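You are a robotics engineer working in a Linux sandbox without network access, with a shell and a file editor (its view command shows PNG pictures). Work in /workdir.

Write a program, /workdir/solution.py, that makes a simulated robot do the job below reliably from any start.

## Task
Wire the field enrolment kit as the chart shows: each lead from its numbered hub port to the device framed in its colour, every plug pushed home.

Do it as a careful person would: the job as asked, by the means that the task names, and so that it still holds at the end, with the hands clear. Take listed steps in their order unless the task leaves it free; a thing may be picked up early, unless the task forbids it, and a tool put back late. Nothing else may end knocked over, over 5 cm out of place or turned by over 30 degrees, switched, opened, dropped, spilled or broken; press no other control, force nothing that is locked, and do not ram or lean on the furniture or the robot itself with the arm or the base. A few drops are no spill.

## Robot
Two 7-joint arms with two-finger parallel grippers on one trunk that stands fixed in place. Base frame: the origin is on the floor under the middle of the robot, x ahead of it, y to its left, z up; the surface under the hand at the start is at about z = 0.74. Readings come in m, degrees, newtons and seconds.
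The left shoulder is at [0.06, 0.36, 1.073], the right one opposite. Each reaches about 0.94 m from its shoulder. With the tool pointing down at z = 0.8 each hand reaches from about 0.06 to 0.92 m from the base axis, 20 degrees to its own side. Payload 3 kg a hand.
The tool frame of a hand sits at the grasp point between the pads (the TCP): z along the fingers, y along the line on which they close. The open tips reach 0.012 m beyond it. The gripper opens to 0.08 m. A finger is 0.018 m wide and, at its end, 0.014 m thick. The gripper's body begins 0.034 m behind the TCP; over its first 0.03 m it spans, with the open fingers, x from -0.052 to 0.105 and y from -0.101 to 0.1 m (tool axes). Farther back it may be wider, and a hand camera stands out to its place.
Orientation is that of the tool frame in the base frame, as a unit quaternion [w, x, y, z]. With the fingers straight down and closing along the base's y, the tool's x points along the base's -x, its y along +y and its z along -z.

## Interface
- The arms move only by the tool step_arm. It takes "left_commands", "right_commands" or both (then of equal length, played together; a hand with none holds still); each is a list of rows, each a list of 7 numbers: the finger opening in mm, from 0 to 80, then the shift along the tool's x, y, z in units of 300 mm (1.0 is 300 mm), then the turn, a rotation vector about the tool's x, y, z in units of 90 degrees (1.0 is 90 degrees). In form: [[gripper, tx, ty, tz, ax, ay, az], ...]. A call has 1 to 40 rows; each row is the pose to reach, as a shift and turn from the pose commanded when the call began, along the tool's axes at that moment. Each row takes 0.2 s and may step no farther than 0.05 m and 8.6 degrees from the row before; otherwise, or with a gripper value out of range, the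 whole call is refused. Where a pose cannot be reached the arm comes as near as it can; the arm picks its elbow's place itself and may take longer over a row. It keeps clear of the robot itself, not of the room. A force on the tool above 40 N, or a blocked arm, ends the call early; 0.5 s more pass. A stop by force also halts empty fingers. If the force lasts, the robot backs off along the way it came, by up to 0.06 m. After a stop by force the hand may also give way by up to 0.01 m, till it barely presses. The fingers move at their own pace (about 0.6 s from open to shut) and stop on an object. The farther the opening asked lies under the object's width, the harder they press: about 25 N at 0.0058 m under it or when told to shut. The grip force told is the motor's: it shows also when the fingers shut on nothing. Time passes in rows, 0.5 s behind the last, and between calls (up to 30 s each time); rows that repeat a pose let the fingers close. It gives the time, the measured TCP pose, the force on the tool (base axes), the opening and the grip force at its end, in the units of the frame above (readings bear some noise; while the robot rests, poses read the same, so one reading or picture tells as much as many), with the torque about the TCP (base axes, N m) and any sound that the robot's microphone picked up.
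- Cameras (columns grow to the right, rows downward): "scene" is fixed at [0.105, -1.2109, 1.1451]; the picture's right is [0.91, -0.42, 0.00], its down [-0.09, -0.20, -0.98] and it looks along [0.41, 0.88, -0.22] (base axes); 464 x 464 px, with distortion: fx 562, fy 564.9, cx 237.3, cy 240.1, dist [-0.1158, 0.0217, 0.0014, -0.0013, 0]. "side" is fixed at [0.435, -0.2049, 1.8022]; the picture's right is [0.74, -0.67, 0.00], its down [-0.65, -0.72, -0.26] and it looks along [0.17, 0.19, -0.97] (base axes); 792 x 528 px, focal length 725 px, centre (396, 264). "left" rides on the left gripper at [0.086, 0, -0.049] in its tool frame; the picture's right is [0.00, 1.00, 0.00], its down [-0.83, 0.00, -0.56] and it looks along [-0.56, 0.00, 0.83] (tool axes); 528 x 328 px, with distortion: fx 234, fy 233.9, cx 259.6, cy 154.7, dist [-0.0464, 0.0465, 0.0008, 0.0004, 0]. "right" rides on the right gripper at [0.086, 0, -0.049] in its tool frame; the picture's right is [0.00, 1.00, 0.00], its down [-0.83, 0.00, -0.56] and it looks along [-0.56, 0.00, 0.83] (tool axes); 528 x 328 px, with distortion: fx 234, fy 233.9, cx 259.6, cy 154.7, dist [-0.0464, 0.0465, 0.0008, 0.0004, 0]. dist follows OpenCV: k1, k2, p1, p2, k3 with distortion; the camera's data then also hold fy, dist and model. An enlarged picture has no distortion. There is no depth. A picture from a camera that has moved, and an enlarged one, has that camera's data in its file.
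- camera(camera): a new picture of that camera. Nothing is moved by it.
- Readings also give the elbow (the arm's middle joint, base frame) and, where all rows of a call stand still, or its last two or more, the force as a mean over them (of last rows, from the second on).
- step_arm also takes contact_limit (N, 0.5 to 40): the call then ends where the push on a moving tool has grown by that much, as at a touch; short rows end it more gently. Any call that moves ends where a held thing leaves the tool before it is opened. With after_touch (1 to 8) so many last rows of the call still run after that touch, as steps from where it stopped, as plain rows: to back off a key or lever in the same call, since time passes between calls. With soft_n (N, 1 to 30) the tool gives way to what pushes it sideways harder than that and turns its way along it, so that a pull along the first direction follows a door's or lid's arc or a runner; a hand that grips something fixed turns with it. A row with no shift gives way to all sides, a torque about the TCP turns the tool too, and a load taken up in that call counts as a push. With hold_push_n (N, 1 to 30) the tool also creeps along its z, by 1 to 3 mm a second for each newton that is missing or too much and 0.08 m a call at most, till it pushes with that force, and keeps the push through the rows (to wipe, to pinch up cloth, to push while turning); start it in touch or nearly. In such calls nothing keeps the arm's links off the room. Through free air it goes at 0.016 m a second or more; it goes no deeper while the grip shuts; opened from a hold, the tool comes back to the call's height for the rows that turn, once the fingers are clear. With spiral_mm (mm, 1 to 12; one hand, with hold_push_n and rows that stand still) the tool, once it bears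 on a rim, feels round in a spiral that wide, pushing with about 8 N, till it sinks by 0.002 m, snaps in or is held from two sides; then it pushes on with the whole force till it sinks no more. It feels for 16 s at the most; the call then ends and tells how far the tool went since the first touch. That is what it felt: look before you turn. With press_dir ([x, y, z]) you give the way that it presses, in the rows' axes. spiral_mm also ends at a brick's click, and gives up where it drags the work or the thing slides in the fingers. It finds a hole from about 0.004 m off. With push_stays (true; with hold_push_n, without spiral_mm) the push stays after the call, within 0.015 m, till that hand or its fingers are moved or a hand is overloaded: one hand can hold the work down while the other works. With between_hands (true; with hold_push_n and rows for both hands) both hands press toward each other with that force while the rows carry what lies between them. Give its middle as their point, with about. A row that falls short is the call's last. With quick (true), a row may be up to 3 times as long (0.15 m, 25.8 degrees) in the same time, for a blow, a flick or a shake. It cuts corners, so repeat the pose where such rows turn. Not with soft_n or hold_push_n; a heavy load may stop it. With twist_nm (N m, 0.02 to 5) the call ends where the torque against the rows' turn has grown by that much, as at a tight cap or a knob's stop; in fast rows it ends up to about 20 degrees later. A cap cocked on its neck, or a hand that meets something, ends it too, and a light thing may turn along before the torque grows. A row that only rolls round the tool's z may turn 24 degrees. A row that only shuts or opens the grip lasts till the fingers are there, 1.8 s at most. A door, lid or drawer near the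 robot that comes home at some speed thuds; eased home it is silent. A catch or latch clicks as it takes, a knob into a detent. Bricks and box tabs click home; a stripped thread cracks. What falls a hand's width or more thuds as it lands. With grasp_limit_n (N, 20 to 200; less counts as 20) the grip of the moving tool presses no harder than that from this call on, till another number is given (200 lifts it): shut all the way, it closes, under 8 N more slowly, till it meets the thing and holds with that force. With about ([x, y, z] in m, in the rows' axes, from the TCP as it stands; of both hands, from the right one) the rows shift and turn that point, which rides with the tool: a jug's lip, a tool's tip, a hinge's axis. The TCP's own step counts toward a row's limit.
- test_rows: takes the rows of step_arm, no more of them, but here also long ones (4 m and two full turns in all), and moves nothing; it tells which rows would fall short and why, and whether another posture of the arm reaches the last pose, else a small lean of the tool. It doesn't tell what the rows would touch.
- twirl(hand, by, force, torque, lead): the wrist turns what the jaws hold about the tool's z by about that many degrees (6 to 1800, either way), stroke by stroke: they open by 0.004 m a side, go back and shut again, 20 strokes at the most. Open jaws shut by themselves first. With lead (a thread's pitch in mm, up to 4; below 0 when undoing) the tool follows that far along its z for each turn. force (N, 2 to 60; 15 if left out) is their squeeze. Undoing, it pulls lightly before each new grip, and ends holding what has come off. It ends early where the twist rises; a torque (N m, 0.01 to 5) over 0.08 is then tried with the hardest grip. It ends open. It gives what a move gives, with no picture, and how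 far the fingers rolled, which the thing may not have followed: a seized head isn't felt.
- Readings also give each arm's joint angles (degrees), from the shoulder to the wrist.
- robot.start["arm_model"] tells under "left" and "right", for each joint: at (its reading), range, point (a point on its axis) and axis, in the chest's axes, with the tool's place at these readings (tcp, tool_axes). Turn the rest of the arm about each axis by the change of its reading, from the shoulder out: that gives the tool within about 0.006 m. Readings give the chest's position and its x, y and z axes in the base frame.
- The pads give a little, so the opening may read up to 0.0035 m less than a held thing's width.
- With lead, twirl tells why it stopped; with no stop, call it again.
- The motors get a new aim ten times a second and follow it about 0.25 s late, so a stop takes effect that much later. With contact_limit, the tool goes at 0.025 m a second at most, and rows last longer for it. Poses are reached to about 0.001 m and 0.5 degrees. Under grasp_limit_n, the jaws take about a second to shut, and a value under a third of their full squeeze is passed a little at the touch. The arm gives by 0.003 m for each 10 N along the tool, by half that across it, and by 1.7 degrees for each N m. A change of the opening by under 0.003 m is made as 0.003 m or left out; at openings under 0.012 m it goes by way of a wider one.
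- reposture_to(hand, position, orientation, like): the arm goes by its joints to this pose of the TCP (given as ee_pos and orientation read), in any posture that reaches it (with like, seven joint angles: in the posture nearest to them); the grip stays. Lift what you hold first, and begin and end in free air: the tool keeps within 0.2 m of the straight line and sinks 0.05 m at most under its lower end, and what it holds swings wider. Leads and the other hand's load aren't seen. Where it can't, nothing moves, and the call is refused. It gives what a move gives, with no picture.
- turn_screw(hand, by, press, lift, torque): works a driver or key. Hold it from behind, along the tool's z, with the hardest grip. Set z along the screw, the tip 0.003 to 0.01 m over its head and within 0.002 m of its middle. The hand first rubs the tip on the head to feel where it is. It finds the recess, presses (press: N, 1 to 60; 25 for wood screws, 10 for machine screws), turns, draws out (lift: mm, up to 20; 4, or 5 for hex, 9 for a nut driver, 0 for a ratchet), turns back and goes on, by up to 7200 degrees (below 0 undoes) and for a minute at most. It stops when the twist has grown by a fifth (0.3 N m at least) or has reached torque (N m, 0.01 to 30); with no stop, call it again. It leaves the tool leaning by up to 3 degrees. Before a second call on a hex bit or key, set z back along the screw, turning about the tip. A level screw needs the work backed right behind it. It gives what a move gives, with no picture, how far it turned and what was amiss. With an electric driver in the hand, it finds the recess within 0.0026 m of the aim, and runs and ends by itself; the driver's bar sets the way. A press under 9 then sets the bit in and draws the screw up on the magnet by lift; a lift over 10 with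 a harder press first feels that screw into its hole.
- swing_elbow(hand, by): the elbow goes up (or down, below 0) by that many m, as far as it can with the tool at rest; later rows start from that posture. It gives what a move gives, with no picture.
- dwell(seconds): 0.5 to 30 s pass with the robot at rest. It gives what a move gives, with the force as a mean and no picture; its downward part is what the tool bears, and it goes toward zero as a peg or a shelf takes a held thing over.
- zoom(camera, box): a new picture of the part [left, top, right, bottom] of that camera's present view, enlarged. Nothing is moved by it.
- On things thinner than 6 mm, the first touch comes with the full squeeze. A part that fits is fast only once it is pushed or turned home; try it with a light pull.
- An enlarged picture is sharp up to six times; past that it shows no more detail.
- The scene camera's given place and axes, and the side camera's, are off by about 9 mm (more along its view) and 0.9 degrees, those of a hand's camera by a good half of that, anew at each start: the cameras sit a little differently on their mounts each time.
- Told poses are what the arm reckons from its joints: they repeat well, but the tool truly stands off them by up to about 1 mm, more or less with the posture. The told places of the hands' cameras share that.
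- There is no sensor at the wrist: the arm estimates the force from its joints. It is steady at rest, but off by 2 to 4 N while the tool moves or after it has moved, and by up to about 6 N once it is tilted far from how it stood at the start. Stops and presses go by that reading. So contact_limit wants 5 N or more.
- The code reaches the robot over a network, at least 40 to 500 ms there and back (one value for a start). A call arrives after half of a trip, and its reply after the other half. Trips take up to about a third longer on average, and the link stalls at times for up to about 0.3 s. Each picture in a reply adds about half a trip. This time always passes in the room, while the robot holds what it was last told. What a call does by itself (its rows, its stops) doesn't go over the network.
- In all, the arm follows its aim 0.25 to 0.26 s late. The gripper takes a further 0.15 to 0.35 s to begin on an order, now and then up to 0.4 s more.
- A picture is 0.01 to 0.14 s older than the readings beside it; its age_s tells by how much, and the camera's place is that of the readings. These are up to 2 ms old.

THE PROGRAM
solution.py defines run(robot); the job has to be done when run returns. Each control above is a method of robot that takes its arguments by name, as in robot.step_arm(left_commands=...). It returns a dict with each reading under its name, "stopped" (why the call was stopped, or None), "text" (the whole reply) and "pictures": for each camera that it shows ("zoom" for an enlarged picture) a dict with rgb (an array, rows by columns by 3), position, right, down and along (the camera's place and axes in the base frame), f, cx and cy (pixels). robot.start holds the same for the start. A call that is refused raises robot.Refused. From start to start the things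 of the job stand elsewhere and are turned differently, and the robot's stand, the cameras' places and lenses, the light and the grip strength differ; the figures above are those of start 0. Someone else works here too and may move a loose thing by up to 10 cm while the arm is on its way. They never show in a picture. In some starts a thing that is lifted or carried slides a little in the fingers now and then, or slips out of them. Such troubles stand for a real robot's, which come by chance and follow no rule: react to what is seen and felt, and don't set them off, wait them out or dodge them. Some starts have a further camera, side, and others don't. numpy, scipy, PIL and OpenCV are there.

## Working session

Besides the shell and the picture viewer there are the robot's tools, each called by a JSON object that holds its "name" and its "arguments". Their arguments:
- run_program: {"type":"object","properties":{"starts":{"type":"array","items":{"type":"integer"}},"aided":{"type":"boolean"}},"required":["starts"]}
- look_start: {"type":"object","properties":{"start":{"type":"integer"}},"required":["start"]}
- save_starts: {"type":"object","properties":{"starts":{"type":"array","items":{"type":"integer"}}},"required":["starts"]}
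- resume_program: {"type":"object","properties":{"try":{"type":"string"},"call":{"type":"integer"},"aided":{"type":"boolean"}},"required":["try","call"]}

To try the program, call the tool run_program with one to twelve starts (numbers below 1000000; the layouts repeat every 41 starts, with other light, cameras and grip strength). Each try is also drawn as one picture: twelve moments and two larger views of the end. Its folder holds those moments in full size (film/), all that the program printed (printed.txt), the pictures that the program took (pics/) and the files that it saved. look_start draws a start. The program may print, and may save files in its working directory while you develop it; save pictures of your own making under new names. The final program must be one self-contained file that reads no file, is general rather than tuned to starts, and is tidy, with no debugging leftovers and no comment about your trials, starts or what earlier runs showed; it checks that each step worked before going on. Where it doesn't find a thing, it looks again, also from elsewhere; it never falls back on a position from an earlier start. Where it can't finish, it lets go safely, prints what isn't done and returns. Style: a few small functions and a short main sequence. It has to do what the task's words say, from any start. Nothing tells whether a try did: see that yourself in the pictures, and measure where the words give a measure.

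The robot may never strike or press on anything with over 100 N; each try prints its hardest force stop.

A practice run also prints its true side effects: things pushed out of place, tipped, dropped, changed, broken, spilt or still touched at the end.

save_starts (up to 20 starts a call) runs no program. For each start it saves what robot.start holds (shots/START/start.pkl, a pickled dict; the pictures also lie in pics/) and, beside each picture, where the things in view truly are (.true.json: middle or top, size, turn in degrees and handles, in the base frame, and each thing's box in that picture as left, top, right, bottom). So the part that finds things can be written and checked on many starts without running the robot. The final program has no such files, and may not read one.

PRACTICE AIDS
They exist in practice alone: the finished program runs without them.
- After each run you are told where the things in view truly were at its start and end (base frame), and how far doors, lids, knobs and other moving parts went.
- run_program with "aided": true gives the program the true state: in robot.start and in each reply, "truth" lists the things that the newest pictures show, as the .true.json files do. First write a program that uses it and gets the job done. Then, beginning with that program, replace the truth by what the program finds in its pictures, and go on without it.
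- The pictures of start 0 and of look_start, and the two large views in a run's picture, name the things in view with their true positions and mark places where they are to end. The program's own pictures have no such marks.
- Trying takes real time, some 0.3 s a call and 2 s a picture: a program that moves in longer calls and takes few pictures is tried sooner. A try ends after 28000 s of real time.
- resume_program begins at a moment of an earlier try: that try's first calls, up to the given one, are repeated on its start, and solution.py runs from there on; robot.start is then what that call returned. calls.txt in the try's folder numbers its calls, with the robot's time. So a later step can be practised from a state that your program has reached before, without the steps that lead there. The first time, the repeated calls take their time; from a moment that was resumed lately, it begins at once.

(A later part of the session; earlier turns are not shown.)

```bash
cd /workdir && cat > lib0.py <<'E'
import pickle, json, numpy as np, cv2
def load(s): return pickle.load(open(f'shots/{s}/start.pkl','rb'))
def truth(s):
    import glob
    out={}
    for f in glob.glob(f'shots/{s}/pics/*.true.json'):
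        for t in json.load(open(f))['things']:
            out[(t['name'],tuple(t['centre']))]=t
    return list(out.values())
def project(p,P):
    P=np.asarray(P,float)-p['position']
    z=P@p['along']; x=P@p['right']/z; y=P@p['down']/z
    if 'dist' in p:
        k1,k2,p1,p2,k3=p['dist']; r2=x*x+y*y; g=1+k1*r2+k2*r2*r2+k3*r2**3
        x,y=x*g+2*p1*x*y+p2*(r2+2*x*x), y*g+p1*(r2+2*y*y)+2*p2*x*y
    return np.stack([p['cx']+p['f']*x,p['cy']+p.get('fy',p['f'])*y],-1)
def top(p,z,x0=.4,x1=1.1,y0=-.7,y1=.5,res=.002):
    X,Y=np.meshgrid(np.arange(x1,x0,-res),np.arange(y1,y0,-res),indexing='ij')
    uv=project(p,np.stack([X,Y,X*0+z],-1)).astype(np.float32)
    return cv2.remap(p['rgb'],uv[...,0],uv[...,1],cv2.INTER_LINEAR)[...,::-1]
E
python3 -c "
from lib0 import *
import os
for s in range(40):
    st=load(s); T=truth(s)
    pl=np.array([t['centre'] for t in T if 'plug' in t['name']])
    print(s, list(st['pictures']), st['left_ee_pos'], st['right_ee_pos'], st['chest position'], st['chest axes'][0], len(T), pl.min(0), pl.max(0))
print(set((t['name'],tuple(t.get('size',()))) for s in range(40) for t in truth(s)))
"
```

```text
0 ['scene', 'right', 'left', 'side'] [0.6051, 0.1645, 1.1087] [0.5006, -0.3021, 1.0768] [-0.0002, 0.0, 1.0729] [1.0, -0.0004, 0.0] 16 [ 0.531 -0.471  0.745] [0.759 0.254 0.748]
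1 ['scene', 'right', 'left', 'side'] [0.5389, 0.1882, 1.0878] [0.5376, -0.2336, 1.0844] [0.0, 0.0001, 1.073] [1.0, 0.0, 0.0] 16 [ 0.464 -0.393  0.745] [0.665 0.297 0.746]
2 ['scene', 'right', 'left', 'side'] [0.4965, 0.2322, 1.0853] [0.5651, -0.2249, 1.0205] [-0.0002, 0.0, 1.073] [1.0, -0.0004, 0.0] 16 [ 0.414 -0.37   0.745] [0.657 0.38  0.746]
3 ['scene', 'right', 'left', 'side'] [0.5575, 0.315, 1.0304] [0.5763, -0.1739, 1.057] [0.0, -0.0, 1.0729] [1.0, -0.0004, 0.0] 16 [ 0.457 -0.294  0.745] [0.682 0.418 0.746]
4 ['scene', 'right', 'left', 'side'] [0.6329, 0.1944, 1.0309] [0.5371, -0.1939, 1.0078] [-0.0, 0.0001, 1.073] [1.0, -0.0004, 0.0] 16 [ 0.501 -0.359  0.745] [0.774 0.383 0.746]
5 ['scene', 'right', 'left', 'side'] [0.5165, 0.3056, 1.0946] [0.539, -0.1565, 1.0429] [-0.0001, 0.0001, 1.073] [1.0, -0.0004, 0.0] 16 [ 0.538 -0.252  0.745] [0.774 0.445 0.746]
6 ['scene', 'right', 'left', 'side'] [0.568, 0.2786, 1.0858] [0.5294, -0.2057, 1.023] [0.0, 0.0001, 1.0728] [1.0, -0.0004, 0.0] 16 [ 0.465 -0.378  0.745] [0.714 0.378 0.746]
7 ['scene', 'right', 'left', 'side'] [0.5739, 0.3739, 1.0129] [0.5024, -0.1055, 1.0804] [0.0, -0.0001, 1.073] [1.0, -0.0004, 0.0] 16 [ 0.406 -0.265  0.745] [0.65  0.448 0.746]
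8 ['scene', 'right', 'left', 'side'] [0.5197, 0.1489, 1.0691] [0.5627, -0.3643, 1.0743] [-0.0001, 0.0001, 1.0729] [1.0, 0.0, 0.0] 16 [ 0.359 -0.445  0.745] [0.579 0.26  0.746]
9 ['scene', 'right', 'left', 'side'] [0.5067, 0.2663, 1.1172] [0.63, -0.251, 1.0488] [0.0001, -0.0002, 1.073] [1.0, -0.0004, 0.0] 16 [ 0.347 -0.394  0.745] [0.6   0.347 0.746]
10 ['scene', 'right', 'left', 'side'] [0.4487, 0.2925, 1.0838] [0.663, -0.1793, 1.1058] [-0.0001, -0.0002, 1.073] [1.0, -0.0004, 0.0] 16 [ 0.413 -0.257  0.745] [0.668 0.425 0.746]
11 ['scene', 'right', 'left', 'side'] [0.4347, 0.5178, 1.0438] [0.4067, 0.054, 1.0793] [-0.0, 0.0001, 1.073] [1.0, -0.0004, 0.0] 16 [0.297 0.125 0.745] [0.568 0.841 0.746]
12 ['scene', 'right', 'left', 'side'] [0.5473, 0.212, 1.0547] [0.4853, -0.2091, 1.0849] [-0.0, 0.0001, 1.0729] [1.0, -0.0004, 0.0] 16 [ 0.498 -0.361  0.745] [0.716 0.387 0.746]
13 ['scene', 'right', 'left', 'side'] [0.4378, 0.3128, 1.0754] [0.6172, -0.1793, 1.0527] [-0.0, 0.0, 1.0729] [1.0, -0.0004, 0.0] 16 [ 0.389 -0.32   0.745] [0.66  0.402 0.746]
14 ['scene', 'right', 'left', 'side'] [0.5029, 0.1634, 1.0267] [0.538, -0.331, 1.0927] [0.0001, 0.0001, 1.0731] [1.0, 0.0, 0.0] 16 [ 0.467 -0.405  0.745] [0.717 0.229 0.746]
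15 ['scene', 'right', 'left', 'side'] [0.5718, 0.2767, 1.0481] [0.6281, -0.182, 1.0865] [-0.0002, -0.0, 1.0732] [1.0, 0.0, 0.0] 16 [ 0.383 -0.323  0.745] [0.617 0.395 0.746]
16 ['scene', 'right', 'left', 'side'] [0.563, 0.1824, 1.0813] [0.5141, -0.312, 1.0698] [-0.0, 0.0, 1.0731] [1.0, 0.0, 0.0] 16 [ 0.465 -0.444  0.745] [0.7   0.332 0.746]
17 ['scene', 'right', 'left', 'side'] [0.6184, 0.2044, 1.0333] [0.5786, -0.2708, 1.0656] [0.0, 0.0001, 1.0731] [1.0, -0.0004, 0.0] 16 [ 0.496 -0.42   0.745] [0.761 0.301 0.746]
18 ['scene', 'right', 'left', 'side'] [0.5544, 0.3506, 1.1045] [0.6087, -0.147, 1.0224] [-0.0, 0.0001, 1.0729] [1.0, 0.0, 0.0] 16 [ 0.392 -0.311  0.745] [0.652 0.406 0.746]
19 ['scene', 'right', 'left', 'side'] [0.4554, 0.3828, 1.084] [0.5976, -0.1197, 1.0897] [0.0, 0.0001, 1.0732] [1.0, 0.0, 0.0] 16 [ 0.322 -0.168  0.745] [0.57  0.482 0.746]
20 ['scene', 'right', 'left', 'side'] [0.519, 0.1204, 1.0849] [0.5045, -0.3895, 1.1038] [0.0, -0.0, 1.0731] [1.0, 0.0, 0.0] 16 [ 0.293 -0.465  0.745] [0.543 0.257 0.746]
21 ['scene', 'right', 'left', 'side'] [0.5182, 0.1709, 1.0764] [0.5187, -0.2438, 1.0137] [-0.0002, -0.0001, 1.0731] [1.0, 0.0, 0.0] 16 [ 0.34  -0.35   0.745] [0.621 0.353 0.746]
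22 ['scene', 'right', 'left', 'side'] [0.5798, 0.2839, 1.0966] [0.5628, -0.2954, 1.0366] [-0.0, 0.0001, 1.0732] [1.0, 0.0, 0.0] 16 [ 0.505 -0.373  0.745] [0.719 0.281 0.746]
23 ['scene', 'right', 'left', 'side'] [0.5817, 0.1751, 1.0419] [0.465, -0.3602, 1.0702] [-0.0001, -0.0, 1.073] [1.0, 0.0, 0.0] 16 [ 0.339 -0.407  0.745] [0.616 0.275 0.746]
24 ['scene', 'right', 'left', 'side'] [0.5388, 0.1886, 1.0871] [0.5706, -0.331, 1.0507] [0.0001, -0.0, 1.073] [1.0, 0.0, 0.0] 16 [ 0.506 -0.402  0.745] [0.757 0.317 0.746]
25 ['scene', 'right', 'left', 'side'] [0.5384, 0.2255, 1.0146] [0.6027, -0.3361, 1.0987] [0.0001, -0.0, 1.073] [1.0, -0.0004, 0.0] 16 [ 0.386 -0.414  0.745] [0.661 0.312 0.746]
26 ['scene', 'right', 'left', 'side'] [0.6116, 0.1337, 1.0432] [0.5447, -0.2888, 1.0526] [-0.0001, 0.0001, 1.0729] [1.0, 0.0, 0.0] 16 [ 0.39  -0.373  0.745] [0.655 0.256 0.746]
27 ['scene', 'right', 'left', 'side'] [0.5532, 0.2897, 1.0633] [0.6282, -0.203, 1.0236] [0.0, 0.0, 1.073] [1.0, 0.0, 0.0] 16 [ 0.487 -0.262  0.745] [0.716 0.426 0.747]
28 ['scene', 'right', 'left', 'side'] [0.6357, 0.1513, 1.0724] [0.5474, -0.3251, 1.081] [0.0001, 0.0001, 1.0729] [1.0, 0.0, 0.0] 16 [ 0.461 -0.503  0.745] [0.725 0.224 0.746]
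29 ['scene', 'right', 'left', 'side'] [0.6337, 0.2337, 1.0281] [0.557, -0.3044, 1.0928] [0.0, 0.0001, 1.073] [1.0, 0.0, 0.0] 16 [ 0.468 -0.428  0.745] [0.72  0.303 0.746]
30 ['scene', 'right', 'left', 'side'] [0.5639, 0.2529, 1.0312] [0.5797, -0.3481, 1.0906] [0.0, -0.0, 1.073] [1.0, -0.0004, 0.0] 16 [ 0.525 -0.353  0.745] [0.757 0.37  0.746]
31 ['scene', 'right', 'left', 'side'] [0.5826, 0.2822, 1.1006] [0.4875, -0.2002, 1.0715] [0.0002, 0.0001, 1.0728] [1.0, -0.0004, 0.0] 16 [ 0.343 -0.379  0.745] [0.61  0.352 0.746]
32 ['scene', 'right', 'left', 'side'] [0.582, 0.3861, 1.0888] [0.5897, -0.1203, 1.0402] [0.0, 0.0001, 1.0731] [1.0, 0.0, 0.0] 16 [ 0.372 -0.294  0.745] [0.623 0.458 0.746]
33 ['scene', 'right', 'left', 'side'] [0.5704, 0.2604, 1.0211] [0.4837, -0.2425, 1.0765] [0.0002, -0.0, 1.0728] [1.0, -0.0004, 0.0] 16 [ 0.451 -0.374  0.745] [0.706 0.36  0.746]
34 ['scene', 'right', 'left', 'side'] [0.5131, 0.2208, 1.0598] [0.4393, -0.2655, 1.0398] [0.0001, -0.0001, 1.0732] [1.0, -0.0004, 0.0] 16 [ 0.373 -0.377  0.745] [0.57  0.323 0.746]
35 ['scene', 'right', 'left', 'side'] [0.6736, 0.1623, 1.0596] [0.5075, -0.3425, 1.1164] [0.0, 0.0, 1.0729] [1.0, 0.0, 0.0] 16 [ 0.348 -0.374  0.745] [0.621 0.287 0.748]
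36 ['scene', 'right', 'left', 'side'] [0.5312, 0.2696, 1.0764] [0.5138, -0.1104, 1.0982] [-0.0, 0.0002, 1.0731] [1.0, -0.0004, 0.0] 16 [ 0.345 -0.31   0.745] [0.597 0.398 0.746]
37 ['scene', 'right', 'left', 'side'] [0.6357, 0.1715, 1.0847] [0.5057, -0.2426, 1.0953] [0.0001, 0.0001, 1.0731] [1.0, -0.0004, 0.0] 16 [ 0.266 -0.408  0.745] [0.512 0.31  0.746]
38 ['scene', 'right', 'left', 'side'] [0.5113, 0.1511, 1.0329] [0.5024, -0.2198, 1.0992] [0.0002, 0.0002, 1.073] [1.0, -0.0004, 0.0] 16 [ 0.279 -0.435  0.745] [0.515 0.249 0.746]
39 ['scene', 'right', 'left', 'side'] [0.52, 0.2817, 1.1154] [0.5498, -0.1385, 1.0952] [0.0, 0.0001, 1.073] [1.0, 0.0, 0.0] 16 [ 0.385 -0.321  0.745] [0.664 0.41  0.746]
{('yellow plug', (0.017, 0.011, 0.049)), ('white plug', (0.017, 0.011, 0.049)), ('red plug', (0.012, 0.012, 0.05)), ('white lead', ()), ('green lead', ()), ('blue lead', ()), ('red lead', ()), ('orange plug', (0.017, 0.011, 0.049)), ('orange lead', ()), ('green plug', (0.017, 0.011, 0.049)), ('yellow lead', ())}
```

```bash
cd /workdir && python3 -c "
from lib0 import *
for k in range(0,40,10):
    ims=[]
    for s in range(k,k+10):
        st=load(s)
        im=np.ascontiguousarray(top(st['pictures']['side'],0.76,.2,1.1,-.7,.9,.003))
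        cv2.putText(im,str(s),(5,20),0,.7,(0,255,255),2)
        cv2.line(im,(300,0),(300,300),(0,255,255),1)
        ims.append(im)
    ims+= [im*0,im*0]
    cv2.imwrite(f'v/top{k}.png',np.vstack([np.hstack(ims[i:i+3]) for i in range(0,12,3)]))
"
```

```text
(no output)
```

View /workdir/v/top10.png

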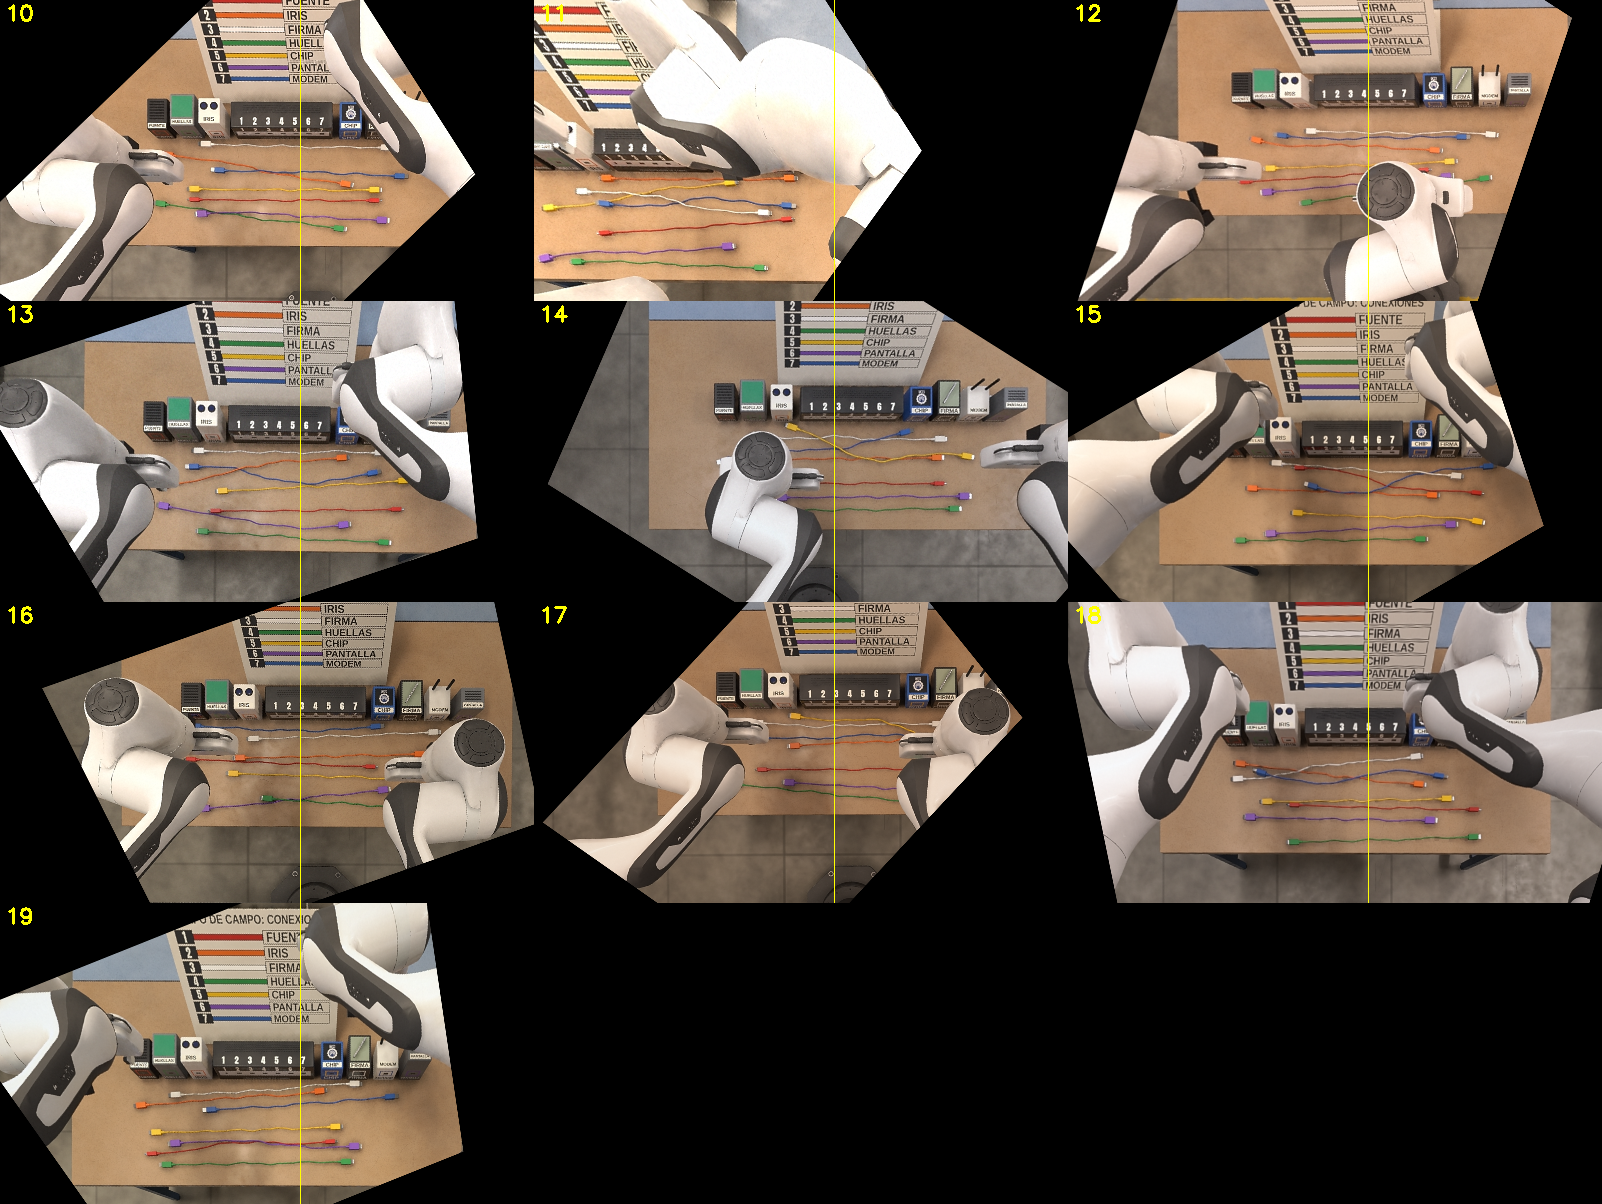

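View /workdir/v/top30.png

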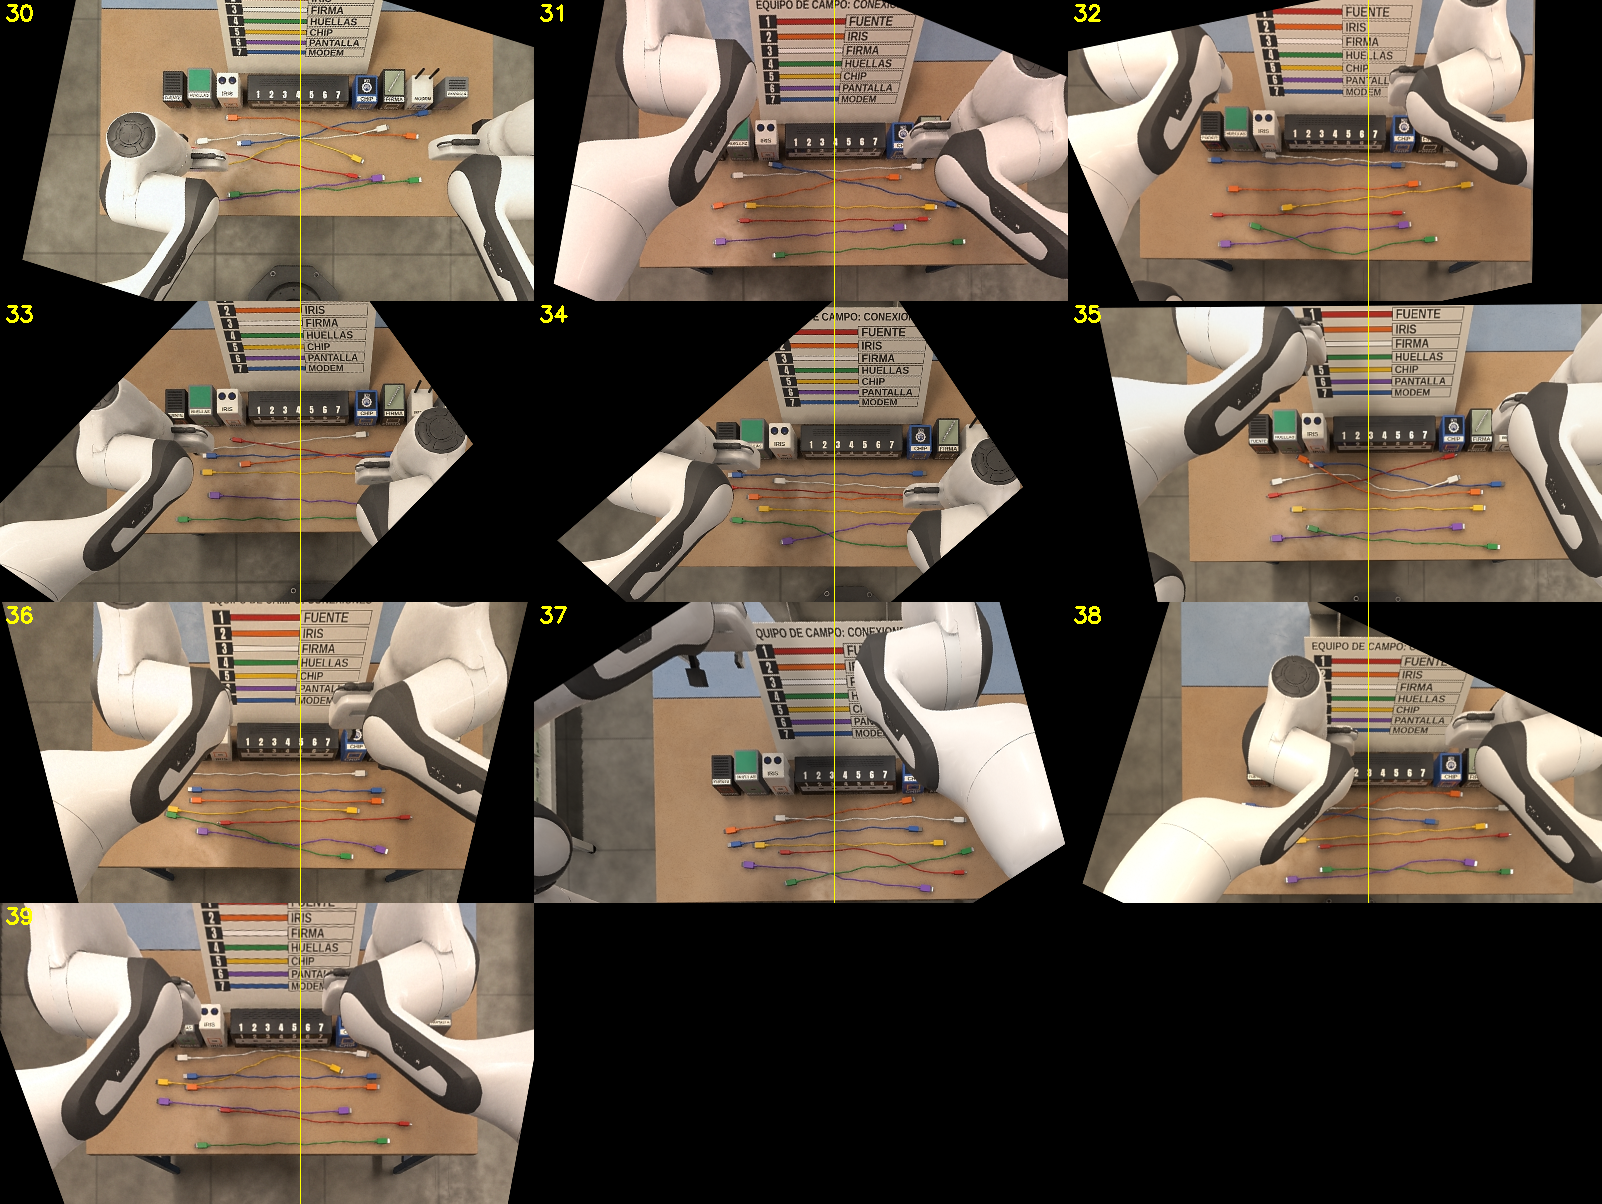

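```bash
cd /workdir && cat > base0.py <<'E'
import numpy as np, cv2, pickle, time
from scipy.spatial.transform import Rotation as Rot
DOWN=np.diag([-1.,1,-1])
def rot(ax,deg): return Rot.from_euler(ax,deg,degrees=True).as_matrix()
def quat(q): return Rot.from_quat([q[1],q[2],q[3],q[0]]).as_matrix()
class R:
    def __init__(s,robot):
        s.r=robot; s.last=robot.start; s.grip={'left':80,'right':80}; s.n=0
    def pose(s,h): return np.array(s.last[h+'_ee_pos']),quat(s.last[h+'_orientation'])
    def go(s,h,p,Rm=None,grip=None,step=0.04,turn=8,hold=0,show=True,**kw):
        p0,R0=s.pose(h)
        if Rm is None: Rm=R0
        if grip is not None: s.grip[h]=grip
        d=R0.T@(np.array(p)-p0); rv=np.degrees(Rot.from_matrix(R0.T@Rm).as_rotvec())
        n=int(max(1,np.ceil(np.linalg.norm(d)/step),np.ceil(np.linalg.norm(rv)/turn)))
        rows=[[s.grip[h],*(d*k/n/.3),*(rv*k/n/90)] for k in range(1,n+1)]
        rows+=[rows[-1]]*hold
        t=time.time()
        s.last=s.r.step_arm(**{h+'_commands':[[float(v) for v in r] for r in rows]},**kw)
        L=s.last
        if show: print('go',h,np.round(p,4),'->',L[h+'_ee_pos'],'F',L[h+'_ft_force'],'open',L[h+'_opening'],L[h+'_grasp_force'],L['stopped'],'t',L['t'],list(L.get('pictures',{})),round(time.time()-t,1))
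        return L
    def keep(s,p,name):
        pickle.dump((p,{k:v for k,v in s.last.items() if k!='pictures'}),open(name+'.pkl','wb'))
        cv2.imwrite(name+'.png',p['rgb'][...,::-1]); return p
    def cam(s,c,name):
        return s.keep(s.r.camera(camera=c)['pictures'][c],name)
    def zoom(s,c,box,name):
        r=s.r.zoom(camera=c,box=[int(b) for b in box])
        return s.keep(r['pictures']['zoom'],name)
E
cat base0.py > solution.py; cat >> solution.py <<'E'
def run(robot):
    r=R(robot)
    L=r.go('left',[0.55,0.42,1.05],DOWN)
    print(L['text']); print({k:v for k,v in L.items() if k not in('pictures','text')})
    for i,y in enumerate([-0.42,-0.28,-0.12,0.0]):
        r.go('right',[0.70,y,0.87],rot('y',-15)@DOWN)
        r.cam('right',f'a{i}')
        r.zoom('right',[130,80,390,240],f'z{i}')
    r.cam('scene','s0')
    r.zoom('scene',[130,30,390,300],'s1')
    r.go('right',[0.55,-0.3,1.0],DOWN)
    for i,y in enumerate([0.22,0.1]):
        r.go('left',[0.70,y,0.87],rot('y',-15)@DOWN)
        r.cam('left',f'b{i}')
        p=r.zoom('left',[130,80,390,240],f'zb{i}')
    print({k:v for k,v in p.items() if k!='rgb'},p['rgb'].shape)
    r.go('left',[0.60,0.16,0.85],DOWN)
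    r.cam('left','c0')
    p=r.zoom('left',[220,80,308,135],'c1')
    print({k:v for k,v in p.items() if k!='rgb'},p['rgb'].shape)
    p=r.zoom('left',[220,80,308,168],'c2')
    print({k:v for k,v in p.items() if k!='rgb'},p['rgb'].shape)
    p=r.zoom('left',[0,0,528,328],'c3')
    print({k:v for k,v in p.items() if k!='rgb'},p['rgb'].shape)
E
```

```text
(no output)
```

{"name": "run_program", "arguments": {"starts": [0]}}

```text
start 0: the program ran to its end; ended at 19 s after 27 calls; force stops 0; side effects: none; picture: runs/003_start0/film.png
truly, at the start (base frame, m): red lead middle [0.596, -0.178, 0.743]; red plug middle [0.572, 0.092, 0.746], turned 15.0 degrees; red plug middle [0.607, -0.451, 0.746], turned -178.0 degrees; green lead middle [0.574, -0.031, 0.743]; green plug middle [0.613, 0.239, 0.745], turned -6.0 degrees; green plug middle [0.531, -0.299, 0.745], turned 178.0 degrees; orange lead middle [0.753, -0.018, 0.743]; orange plug middle [0.759, 0.254, 0.745], turned -2.0 degrees; orange plug middle [0.742, -0.291, 0.748], turned 175.0 degrees; yellow lead middle [0.693, -0.207, 0.743]; yellow plug middle [0.64, 0.058, 0.745], turned 9.0 degrees; yellow plug middle [0.738, -0.471, 0.745], turned 175.0 degrees; white lead middle [0.743, -0.09, 0.743]; white plug middle [0.735, 0.182, 0.745], turned 2.0 degrees; white plug middle [0.752, -0.363, 0.745], turned -179.0 degrees; blue lead middle [0.694, -0.1, 0.744]
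truly, at the end (base frame, m): red lead middle [0.596, -0.178, 0.743]; red plug middle [0.572, 0.092, 0.746], turned 15.0 degrees; red plug middle [0.607, -0.451, 0.746], turned -178.0 degrees; green lead middle [0.574, -0.031, 0.743]; green plug middle [0.613, 0.239, 0.745], turned -6.0 degrees; green plug middle [0.531, -0.299, 0.745], turned 178.0 degrees; orange lead middle [0.753, -0.018, 0.743]; orange plug middle [0.759, 0.254, 0.745], turned -2.0 degrees; orange plug middle [0.742, -0.291, 0.748], turned 175.0 degrees; yellow lead middle [0.693, -0.207, 0.743]; yellow plug middle [0.64, 0.058, 0.745], turned 9.0 degrees; yellow plug middle [0.738, -0.471, 0.745], turned 175.0 degrees; white lead middle [0.743, -0.09, 0.743]; white plug middle [0.735, 0.182, 0.745], turned 2.0 degrees; white plug middle [0.752, -0.363, 0.745], turned -179.0 degrees; blue lead middle [0.694, -0.1, 0.744]
.06, -0.02, 0.02], 'left_opening': 0.08, 'left_grasp_force': 0.0, 'left_joint angles': [0.2, -7.8, -6.9, 130.9, -1.1, 56.9, -6.0], 'left_elbow': [0.098, 0.37, 1.3971], 'right_ee_pos': [0.5005, -0.3021, 1.0769], 'right_orientation': [0.0, 0.0, 1.0, 0.0], 'right_ft_force': [0.8, -0.1, 0.8], 'right_torque': [0.01, 0.12, -0.04], 'right_opening': 0.08, 'right_grasp_force': 0.1, 'right_joint angles': [2.8, -18.1, 4.4, 137.2, 1.6, 60.9, 6.3], 'right_elbow': [0.04, -0.3551, 1.3991], "left joints allow a turn about the tool's z of": [200.0, -120.0], 'chest position': [-0.0002, 0.0, 1.0729], 'chest axes': [[1.0, 0.0, 0.0], [0.0, 1.0, 0.0], [0.0, 0.0, 1.0]]}
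go right [ 0.7  -0.42  0.87] -> [0.7001, -0.4187, 0.8705] F [1.6, -2.0, -0.1] open 0.08 0.0 None t 4.9 [] 1.7
go right [ 0.7  -0.28  0.87] -> [0.7, -0.2801, 0.8694] F [-1.2, 0.2, -0.4] open 0.08 0.1 None t 6.5 [] 1.4
go right [ 0.7  -0.12  0.87] -> [0.6999, -0.1213, 0.8693] F [0.5, -0.5, -1.3] open 0.08 0.1 None t 8.2 [] 1.3
go right [0.7  0.   0.87] -> [0.6999, -0.0001, 0.87] F [0.2, -1.7, -0.6] open 0.08 0.2 None t 9.8 [] 1.1
go right [ 0.55 -0.3   1.  ] -> [0.5498, -0.2995, 1.0001] F [1.0, 0.1, -2.0] open 0.08 0.1 None t 12.5 [] 1.9
go left [0.7  0.22 0.87] -> [0.6995, 0.2216, 0.8706] F [-1.2, 1.3, -2.0] open 0.08 0.0 None t 15.4 [] 2.2
go left [0.7  0.1  0.87] -> [0.6999, 0.1001, 0.8701] F [-1.5, 2.3, -2.4] open 0.08 0.1 None t 16.9 [] 1.0
{'position': array([0.6037, 0.0992, 0.8954]), 'right': array([-1.0e-04,  1.0e+00,  2.9e-03]), 'down': array([ 0.6546, -0.0021,  0.756 ]), 'along': array([ 0.756 ,  0.002 , -0.6546]), 'f': 469.6, 'cx': 263.3, 'cy': 153.6, 'age_s': 0.118} (328, 528, 3)
go left [0.6  0.16 0.85] -> [0.6009, 0.1592, 0.85] F [0.4, 1.5, -0.2] open 0.08 0.1 None t 19.0 [] 1.5
{'position': array([0.5144, 0.1591, 0.8988]), 'right': array([-0.0013,  1.    , -0.0098]), 'down': array([0.8246, 0.0066, 0.5656]), 'along': array([ 0.5656, -0.0074, -0.8246]), 'f': 1382.9, 'cx': 237.8, 'cy': 444.8, 'age_s': 0.097} (328, 528, 3)
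{'position': array([0.5143, 0.1591, 0.8988]), 'right': array([-0.0013,  1.    , -0.0099]), 'down': array([0.8247, 0.0066, 0.5656]), 'along': array([ 0.5656, -0.0074, -0.8246]), 'f': 867.6, 'cx': 247.6, 'cy': 279.0, 'age_s': 0.111} (328, 528, 3)
{'position': array([0.5143, 0.1591, 0.8988]), 'right': array([-0.0014,  1.    , -0.0099]), 'down': array([0.8247, 0.0067, 0.5655]), 'along': array([ 0.5656, -0.0074, -0.8246]), 'f': 231.5, 'cx': 260.5, 'cy': 155.1, 'age_s': 0.091} (328, 528, 3)
```

```bash
cd /workdir && ls runs/003_start0 runs/003_start0/pics && head -c 3000 runs/003_start0/printed.txt && cat runs/003_start0/calls.txt | head -40
```

```text
runs/003_start0:
a0.pkl
a0.png
a1.pkl
a1.png
a2.pkl
a2.png
a3.pkl
a3.png
b0.pkl
b0.png
b1.pkl
b1.png
c0.pkl
c0.png
c1.pkl
c1.png
c2.pkl
c2.png
c3.pkl
c3.png
calls.txt
film
film.png
pics
printed.txt
s0.pkl
s0.png
s1.pkl
s1.png
solution.py
z0.pkl
z0.png
z1.pkl
z1.png
z2.pkl
z2.png
z3.pkl
z3.png
zb0.pkl
zb0.png
zb1.pkl
zb1.png

runs/003_start0/pics:
000_left.json
000_left.png
000_right.json
000_right.png
000_scene.json
000_scene.png
000_side.json
000_side.png
003_right.json
003_right.png
004_zoom.json
004_zoom.png
007_right.json
007_right.png
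008_zoom.json
008_zoom.png
010_right.json
010_right.png
011_zoom.json
011_zoom.png
013_right.json
013_right.png
014_zoom.json
014_zoom.png
015_scene.json
015_scene.png
016_zoom.json
016_zoom.png
020_left.json
020_left.png
021_zoom.json
021_zoom.png
023_left.json
023_left.png
024_zoom.json
024_zoom.png
026_left.json
026_left.png
027_zoom.json
027_zoom.png
028_zoom.json
028_zoom.png
029_zoom.json
029_zoom.png
go left [0.55 0.42 1.05] -> [0.55, 0.4191, 1.0496] F [0.0, 1.4, 0.9] open 0.08 0.0 None t 2.7 [] 2.0
t: 2.7
left_ee_pos: [0.55, 0.4191, 1.0496]
left_orientation: [0.0, 0.0, 1.0, 0.0]
left_ft_force: [0.0, 1.4, 0.9]
left_torque: [-0.06, -0.02, 0.02]
left_opening: 0.08
left_grasp_force: 0.0
left_joint angles: [0.2, -7.8, -6.9, 130.9, -1.1, 56.9, -6.0]
left_elbow: [0.098, 0.37, 1.3971]
right_ee_pos: [0.5005, -0.3021, 1.0769]
right_orientation: [0.0, 0.0, 1.0, 0.0]
right_ft_force: [0.8, -0.1, 0.8]
right_torque: [0.01, 0.12, -0.04]
right_opening: 0.08
right_grasp_force: 0.1
right_joint angles: [2.8, -18.1, 4.4, 137.2, 1.6, 60.9, 6.3]
right_elbow: [0.04, -0.3551, 1.3991]
left joints allow a turn about the tool's z of: [200.0, -120.0]
chest position: [-0.0002, 0.0, 1.0729]
chest axes: [[1.0, 0.0, 0.0], [0.0, 1.0, 0.0], [0.0, 0.0, 1.0]]
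{'stopped': None, 't': 2.7, 'left_ee_pos': [0.55, 0.4191, 1.0496], 'left_orientation': [0.0, 0.0, 1.0, 0.0], 'left_ft_force': [0.0, 1.4, 0.9], 'left_torque': [-0.06, -0.02, 0.02], 'left_opening': 0.08, 'left_grasp_force': 0.0, 'left_joint angles': [0.2, -7.8, -6.9, 130.9, -1.1, 56.9, -6.0], 'left_elbow': [0.098, 0.37, 1.3971], 'right_ee_pos': [0.5005, -0.3021, 1.0769], 'right_orientation': [0.0, 0.0, 1.0, 0.0], 'right_ft_force': [0.8, -0.1, 0.8], 'right_torque': [0.01, 0.12, -0.04], 'right_opening': 0.08, 'right_grasp_force': 0.1, 'right_joint angles': [2.8, -18.1, 4.4, 137.2, 1.6, 60.9, 6.3], 'right_elbow': [0.04, -0.3551, 1.3991], "left joints allow a turn about the tool's z of": [200.0, -120.0], 'chest position': [-0.0002, 0.0, 1.0729], 'chest axes': [[1.0, 0.0, 0.0], [0.0, 1.0, 0.0], [0.0, 0.0, 1.0]]}
go right [ 0.7  -0.42  0.87] -> [0.7001, -0.4187, 0.8705] F [1.6, -2.0, -0.1] open 0.08 0.0 None t 4.9 [] 1.7
go right [ 0.7  -0.28  0.87] -> [0.7, -0.2801, 0.8694] F [-1.2, 0.2, -0.4] open 0.08 0.1 None t 6.5 [] 1.4
go right [ 0.7  -0.12  0.87] -> [0.6999, -0.1213, 0.8693] F [0.5, -0.5, -1.3] open 0.08 0.1 None t 8.2 [] 1.3
go right [0.7  0.   0.87] -> [0.6999, -0.0001, 0.87] F [0.2, -1.7, -0.6] open 0.08 0.2 None t 9.8 [] 1.1
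go right [ 0.55 -0.3   1.  ] -> [0.5498, -0.2995, 1.0001] F [1.0, 0.1, -2.0] open 0.08 0.1 None t 12.5 [] 1.9
go left [0.7  0.22 0.87] -> [0.6995, 0.2216, 0.8706] F [-1.2, 1.3, -2.0] open 0.08 0.0 None t 15.4 [] 2.2
go left [0.7  0.1  0.87] -> [0.6999, 0.1001, 0.8701] F [-1.5, 2.3, -2.4] open 0.08 0.1 None t 16.9 [] 1.0
{'position': array([0.6037, 0.0992, 0.8954]), 'right': array([-1.0e-04,  1.0e+00,  2.9e-03]), 'down': array([ 0.6546, -0.0021,  0.756 ]), 'along': array([ 0.756 ,  0.002 , -0.6546]), 'f': 469.6, 'cx': 263.3, 'cy': 153.6, 'age_s': 0.118} (328, 528, 3)
go left [0.6  0.16 0.85] -> [0.6009, 0.1592, 0.85] F [0.4, 1.5, -0.2] open 0.08 0.1 None t 19.0 [] 1.5
{'position': array([0.5144, 0.1591, 0.8988]), 'right': array([-0.0013,  1.    , -0.0098]), 'down': array([0.8246, 0.0066, 0.5656]), 'along': array([ 0.5656, -0.0074, -0.8246]), 'f': 1382.9, 'cx': 237.8, 'cy': 444.8, 'age_s': 0.097} (321 2.7 s step_arm
2 4.9 s step_arm
3 4.9 s camera
4 5.0 s zoom
5 6.5 s step_arm
6 6.6 s camera
7 6.7 s zoom
8 8.2 s step_arm
9 8.3 s camera
10 8.4 s zoom
11 9.8 s step_arm
12 9.8 s camera
13 9.9 s zoom
14 10.0 s camera
15 10.1 s zoom
16 12.5 s step_arm
17 15.4 s step_arm
18 15.4 s camera
19 15.5 s zoom
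20 16.9 s step_arm
21 17.0 s camera
22 17.1 s zoom
23 19.0 s step_arm
24 19.1 s camera
25 19.2 s zoom
26 19.2 s zoom
27 19.3 s zoom
```

```bash
cd /workdir && cat > mont.py <<'E'
#!/usr/bin/env python3
"""mont.py out cols scale rot files..."""
import sys, cv2, numpy as np
out,cols,sc,ro=sys.argv[1],int(sys.argv[2]),float(sys.argv[3]),int(sys.argv[4])
ims=[]
for f in sys.argv[5:]:
    im=cv2.imread(f)
    if ro: im=im[::-1,::-1]
    im=cv2.resize(im,None,fx=sc,fy=sc,interpolation=cv2.INTER_CUBIC if sc>1 else cv2.INTER_AREA)
    cv2.putText(im,f.split('/')[-1][:-4],(3,14),0,.5,(0,255,255),1)
    ims.append(im)
H=max(i.shape[0] for i in ims); W=max(i.shape[1] for i in ims)
ims=[np.pad(i,((0,H-i.shape[0]),(0,W-i.shape[1]),(0,0))) for i in ims]
while len(ims)%cols: ims.append(ims[0]*0)
cv2.imwrite(out,np.vstack([np.hstack(ims[i:i+cols]) for i in range(0,len(ims),cols)]))
E
chmod +x mont.py; R=runs/003_start0; ./mont.py v/m.png 3 1 1 $R/{b0,b1,a3,zb0,zb1,z3,a2,a1,a0,z2,z1,z0}.png; ./mont.py v/m2.png 2 1.3 0 $R/{s0,s1,c0,c1}.png
```

```text
(no output)
```

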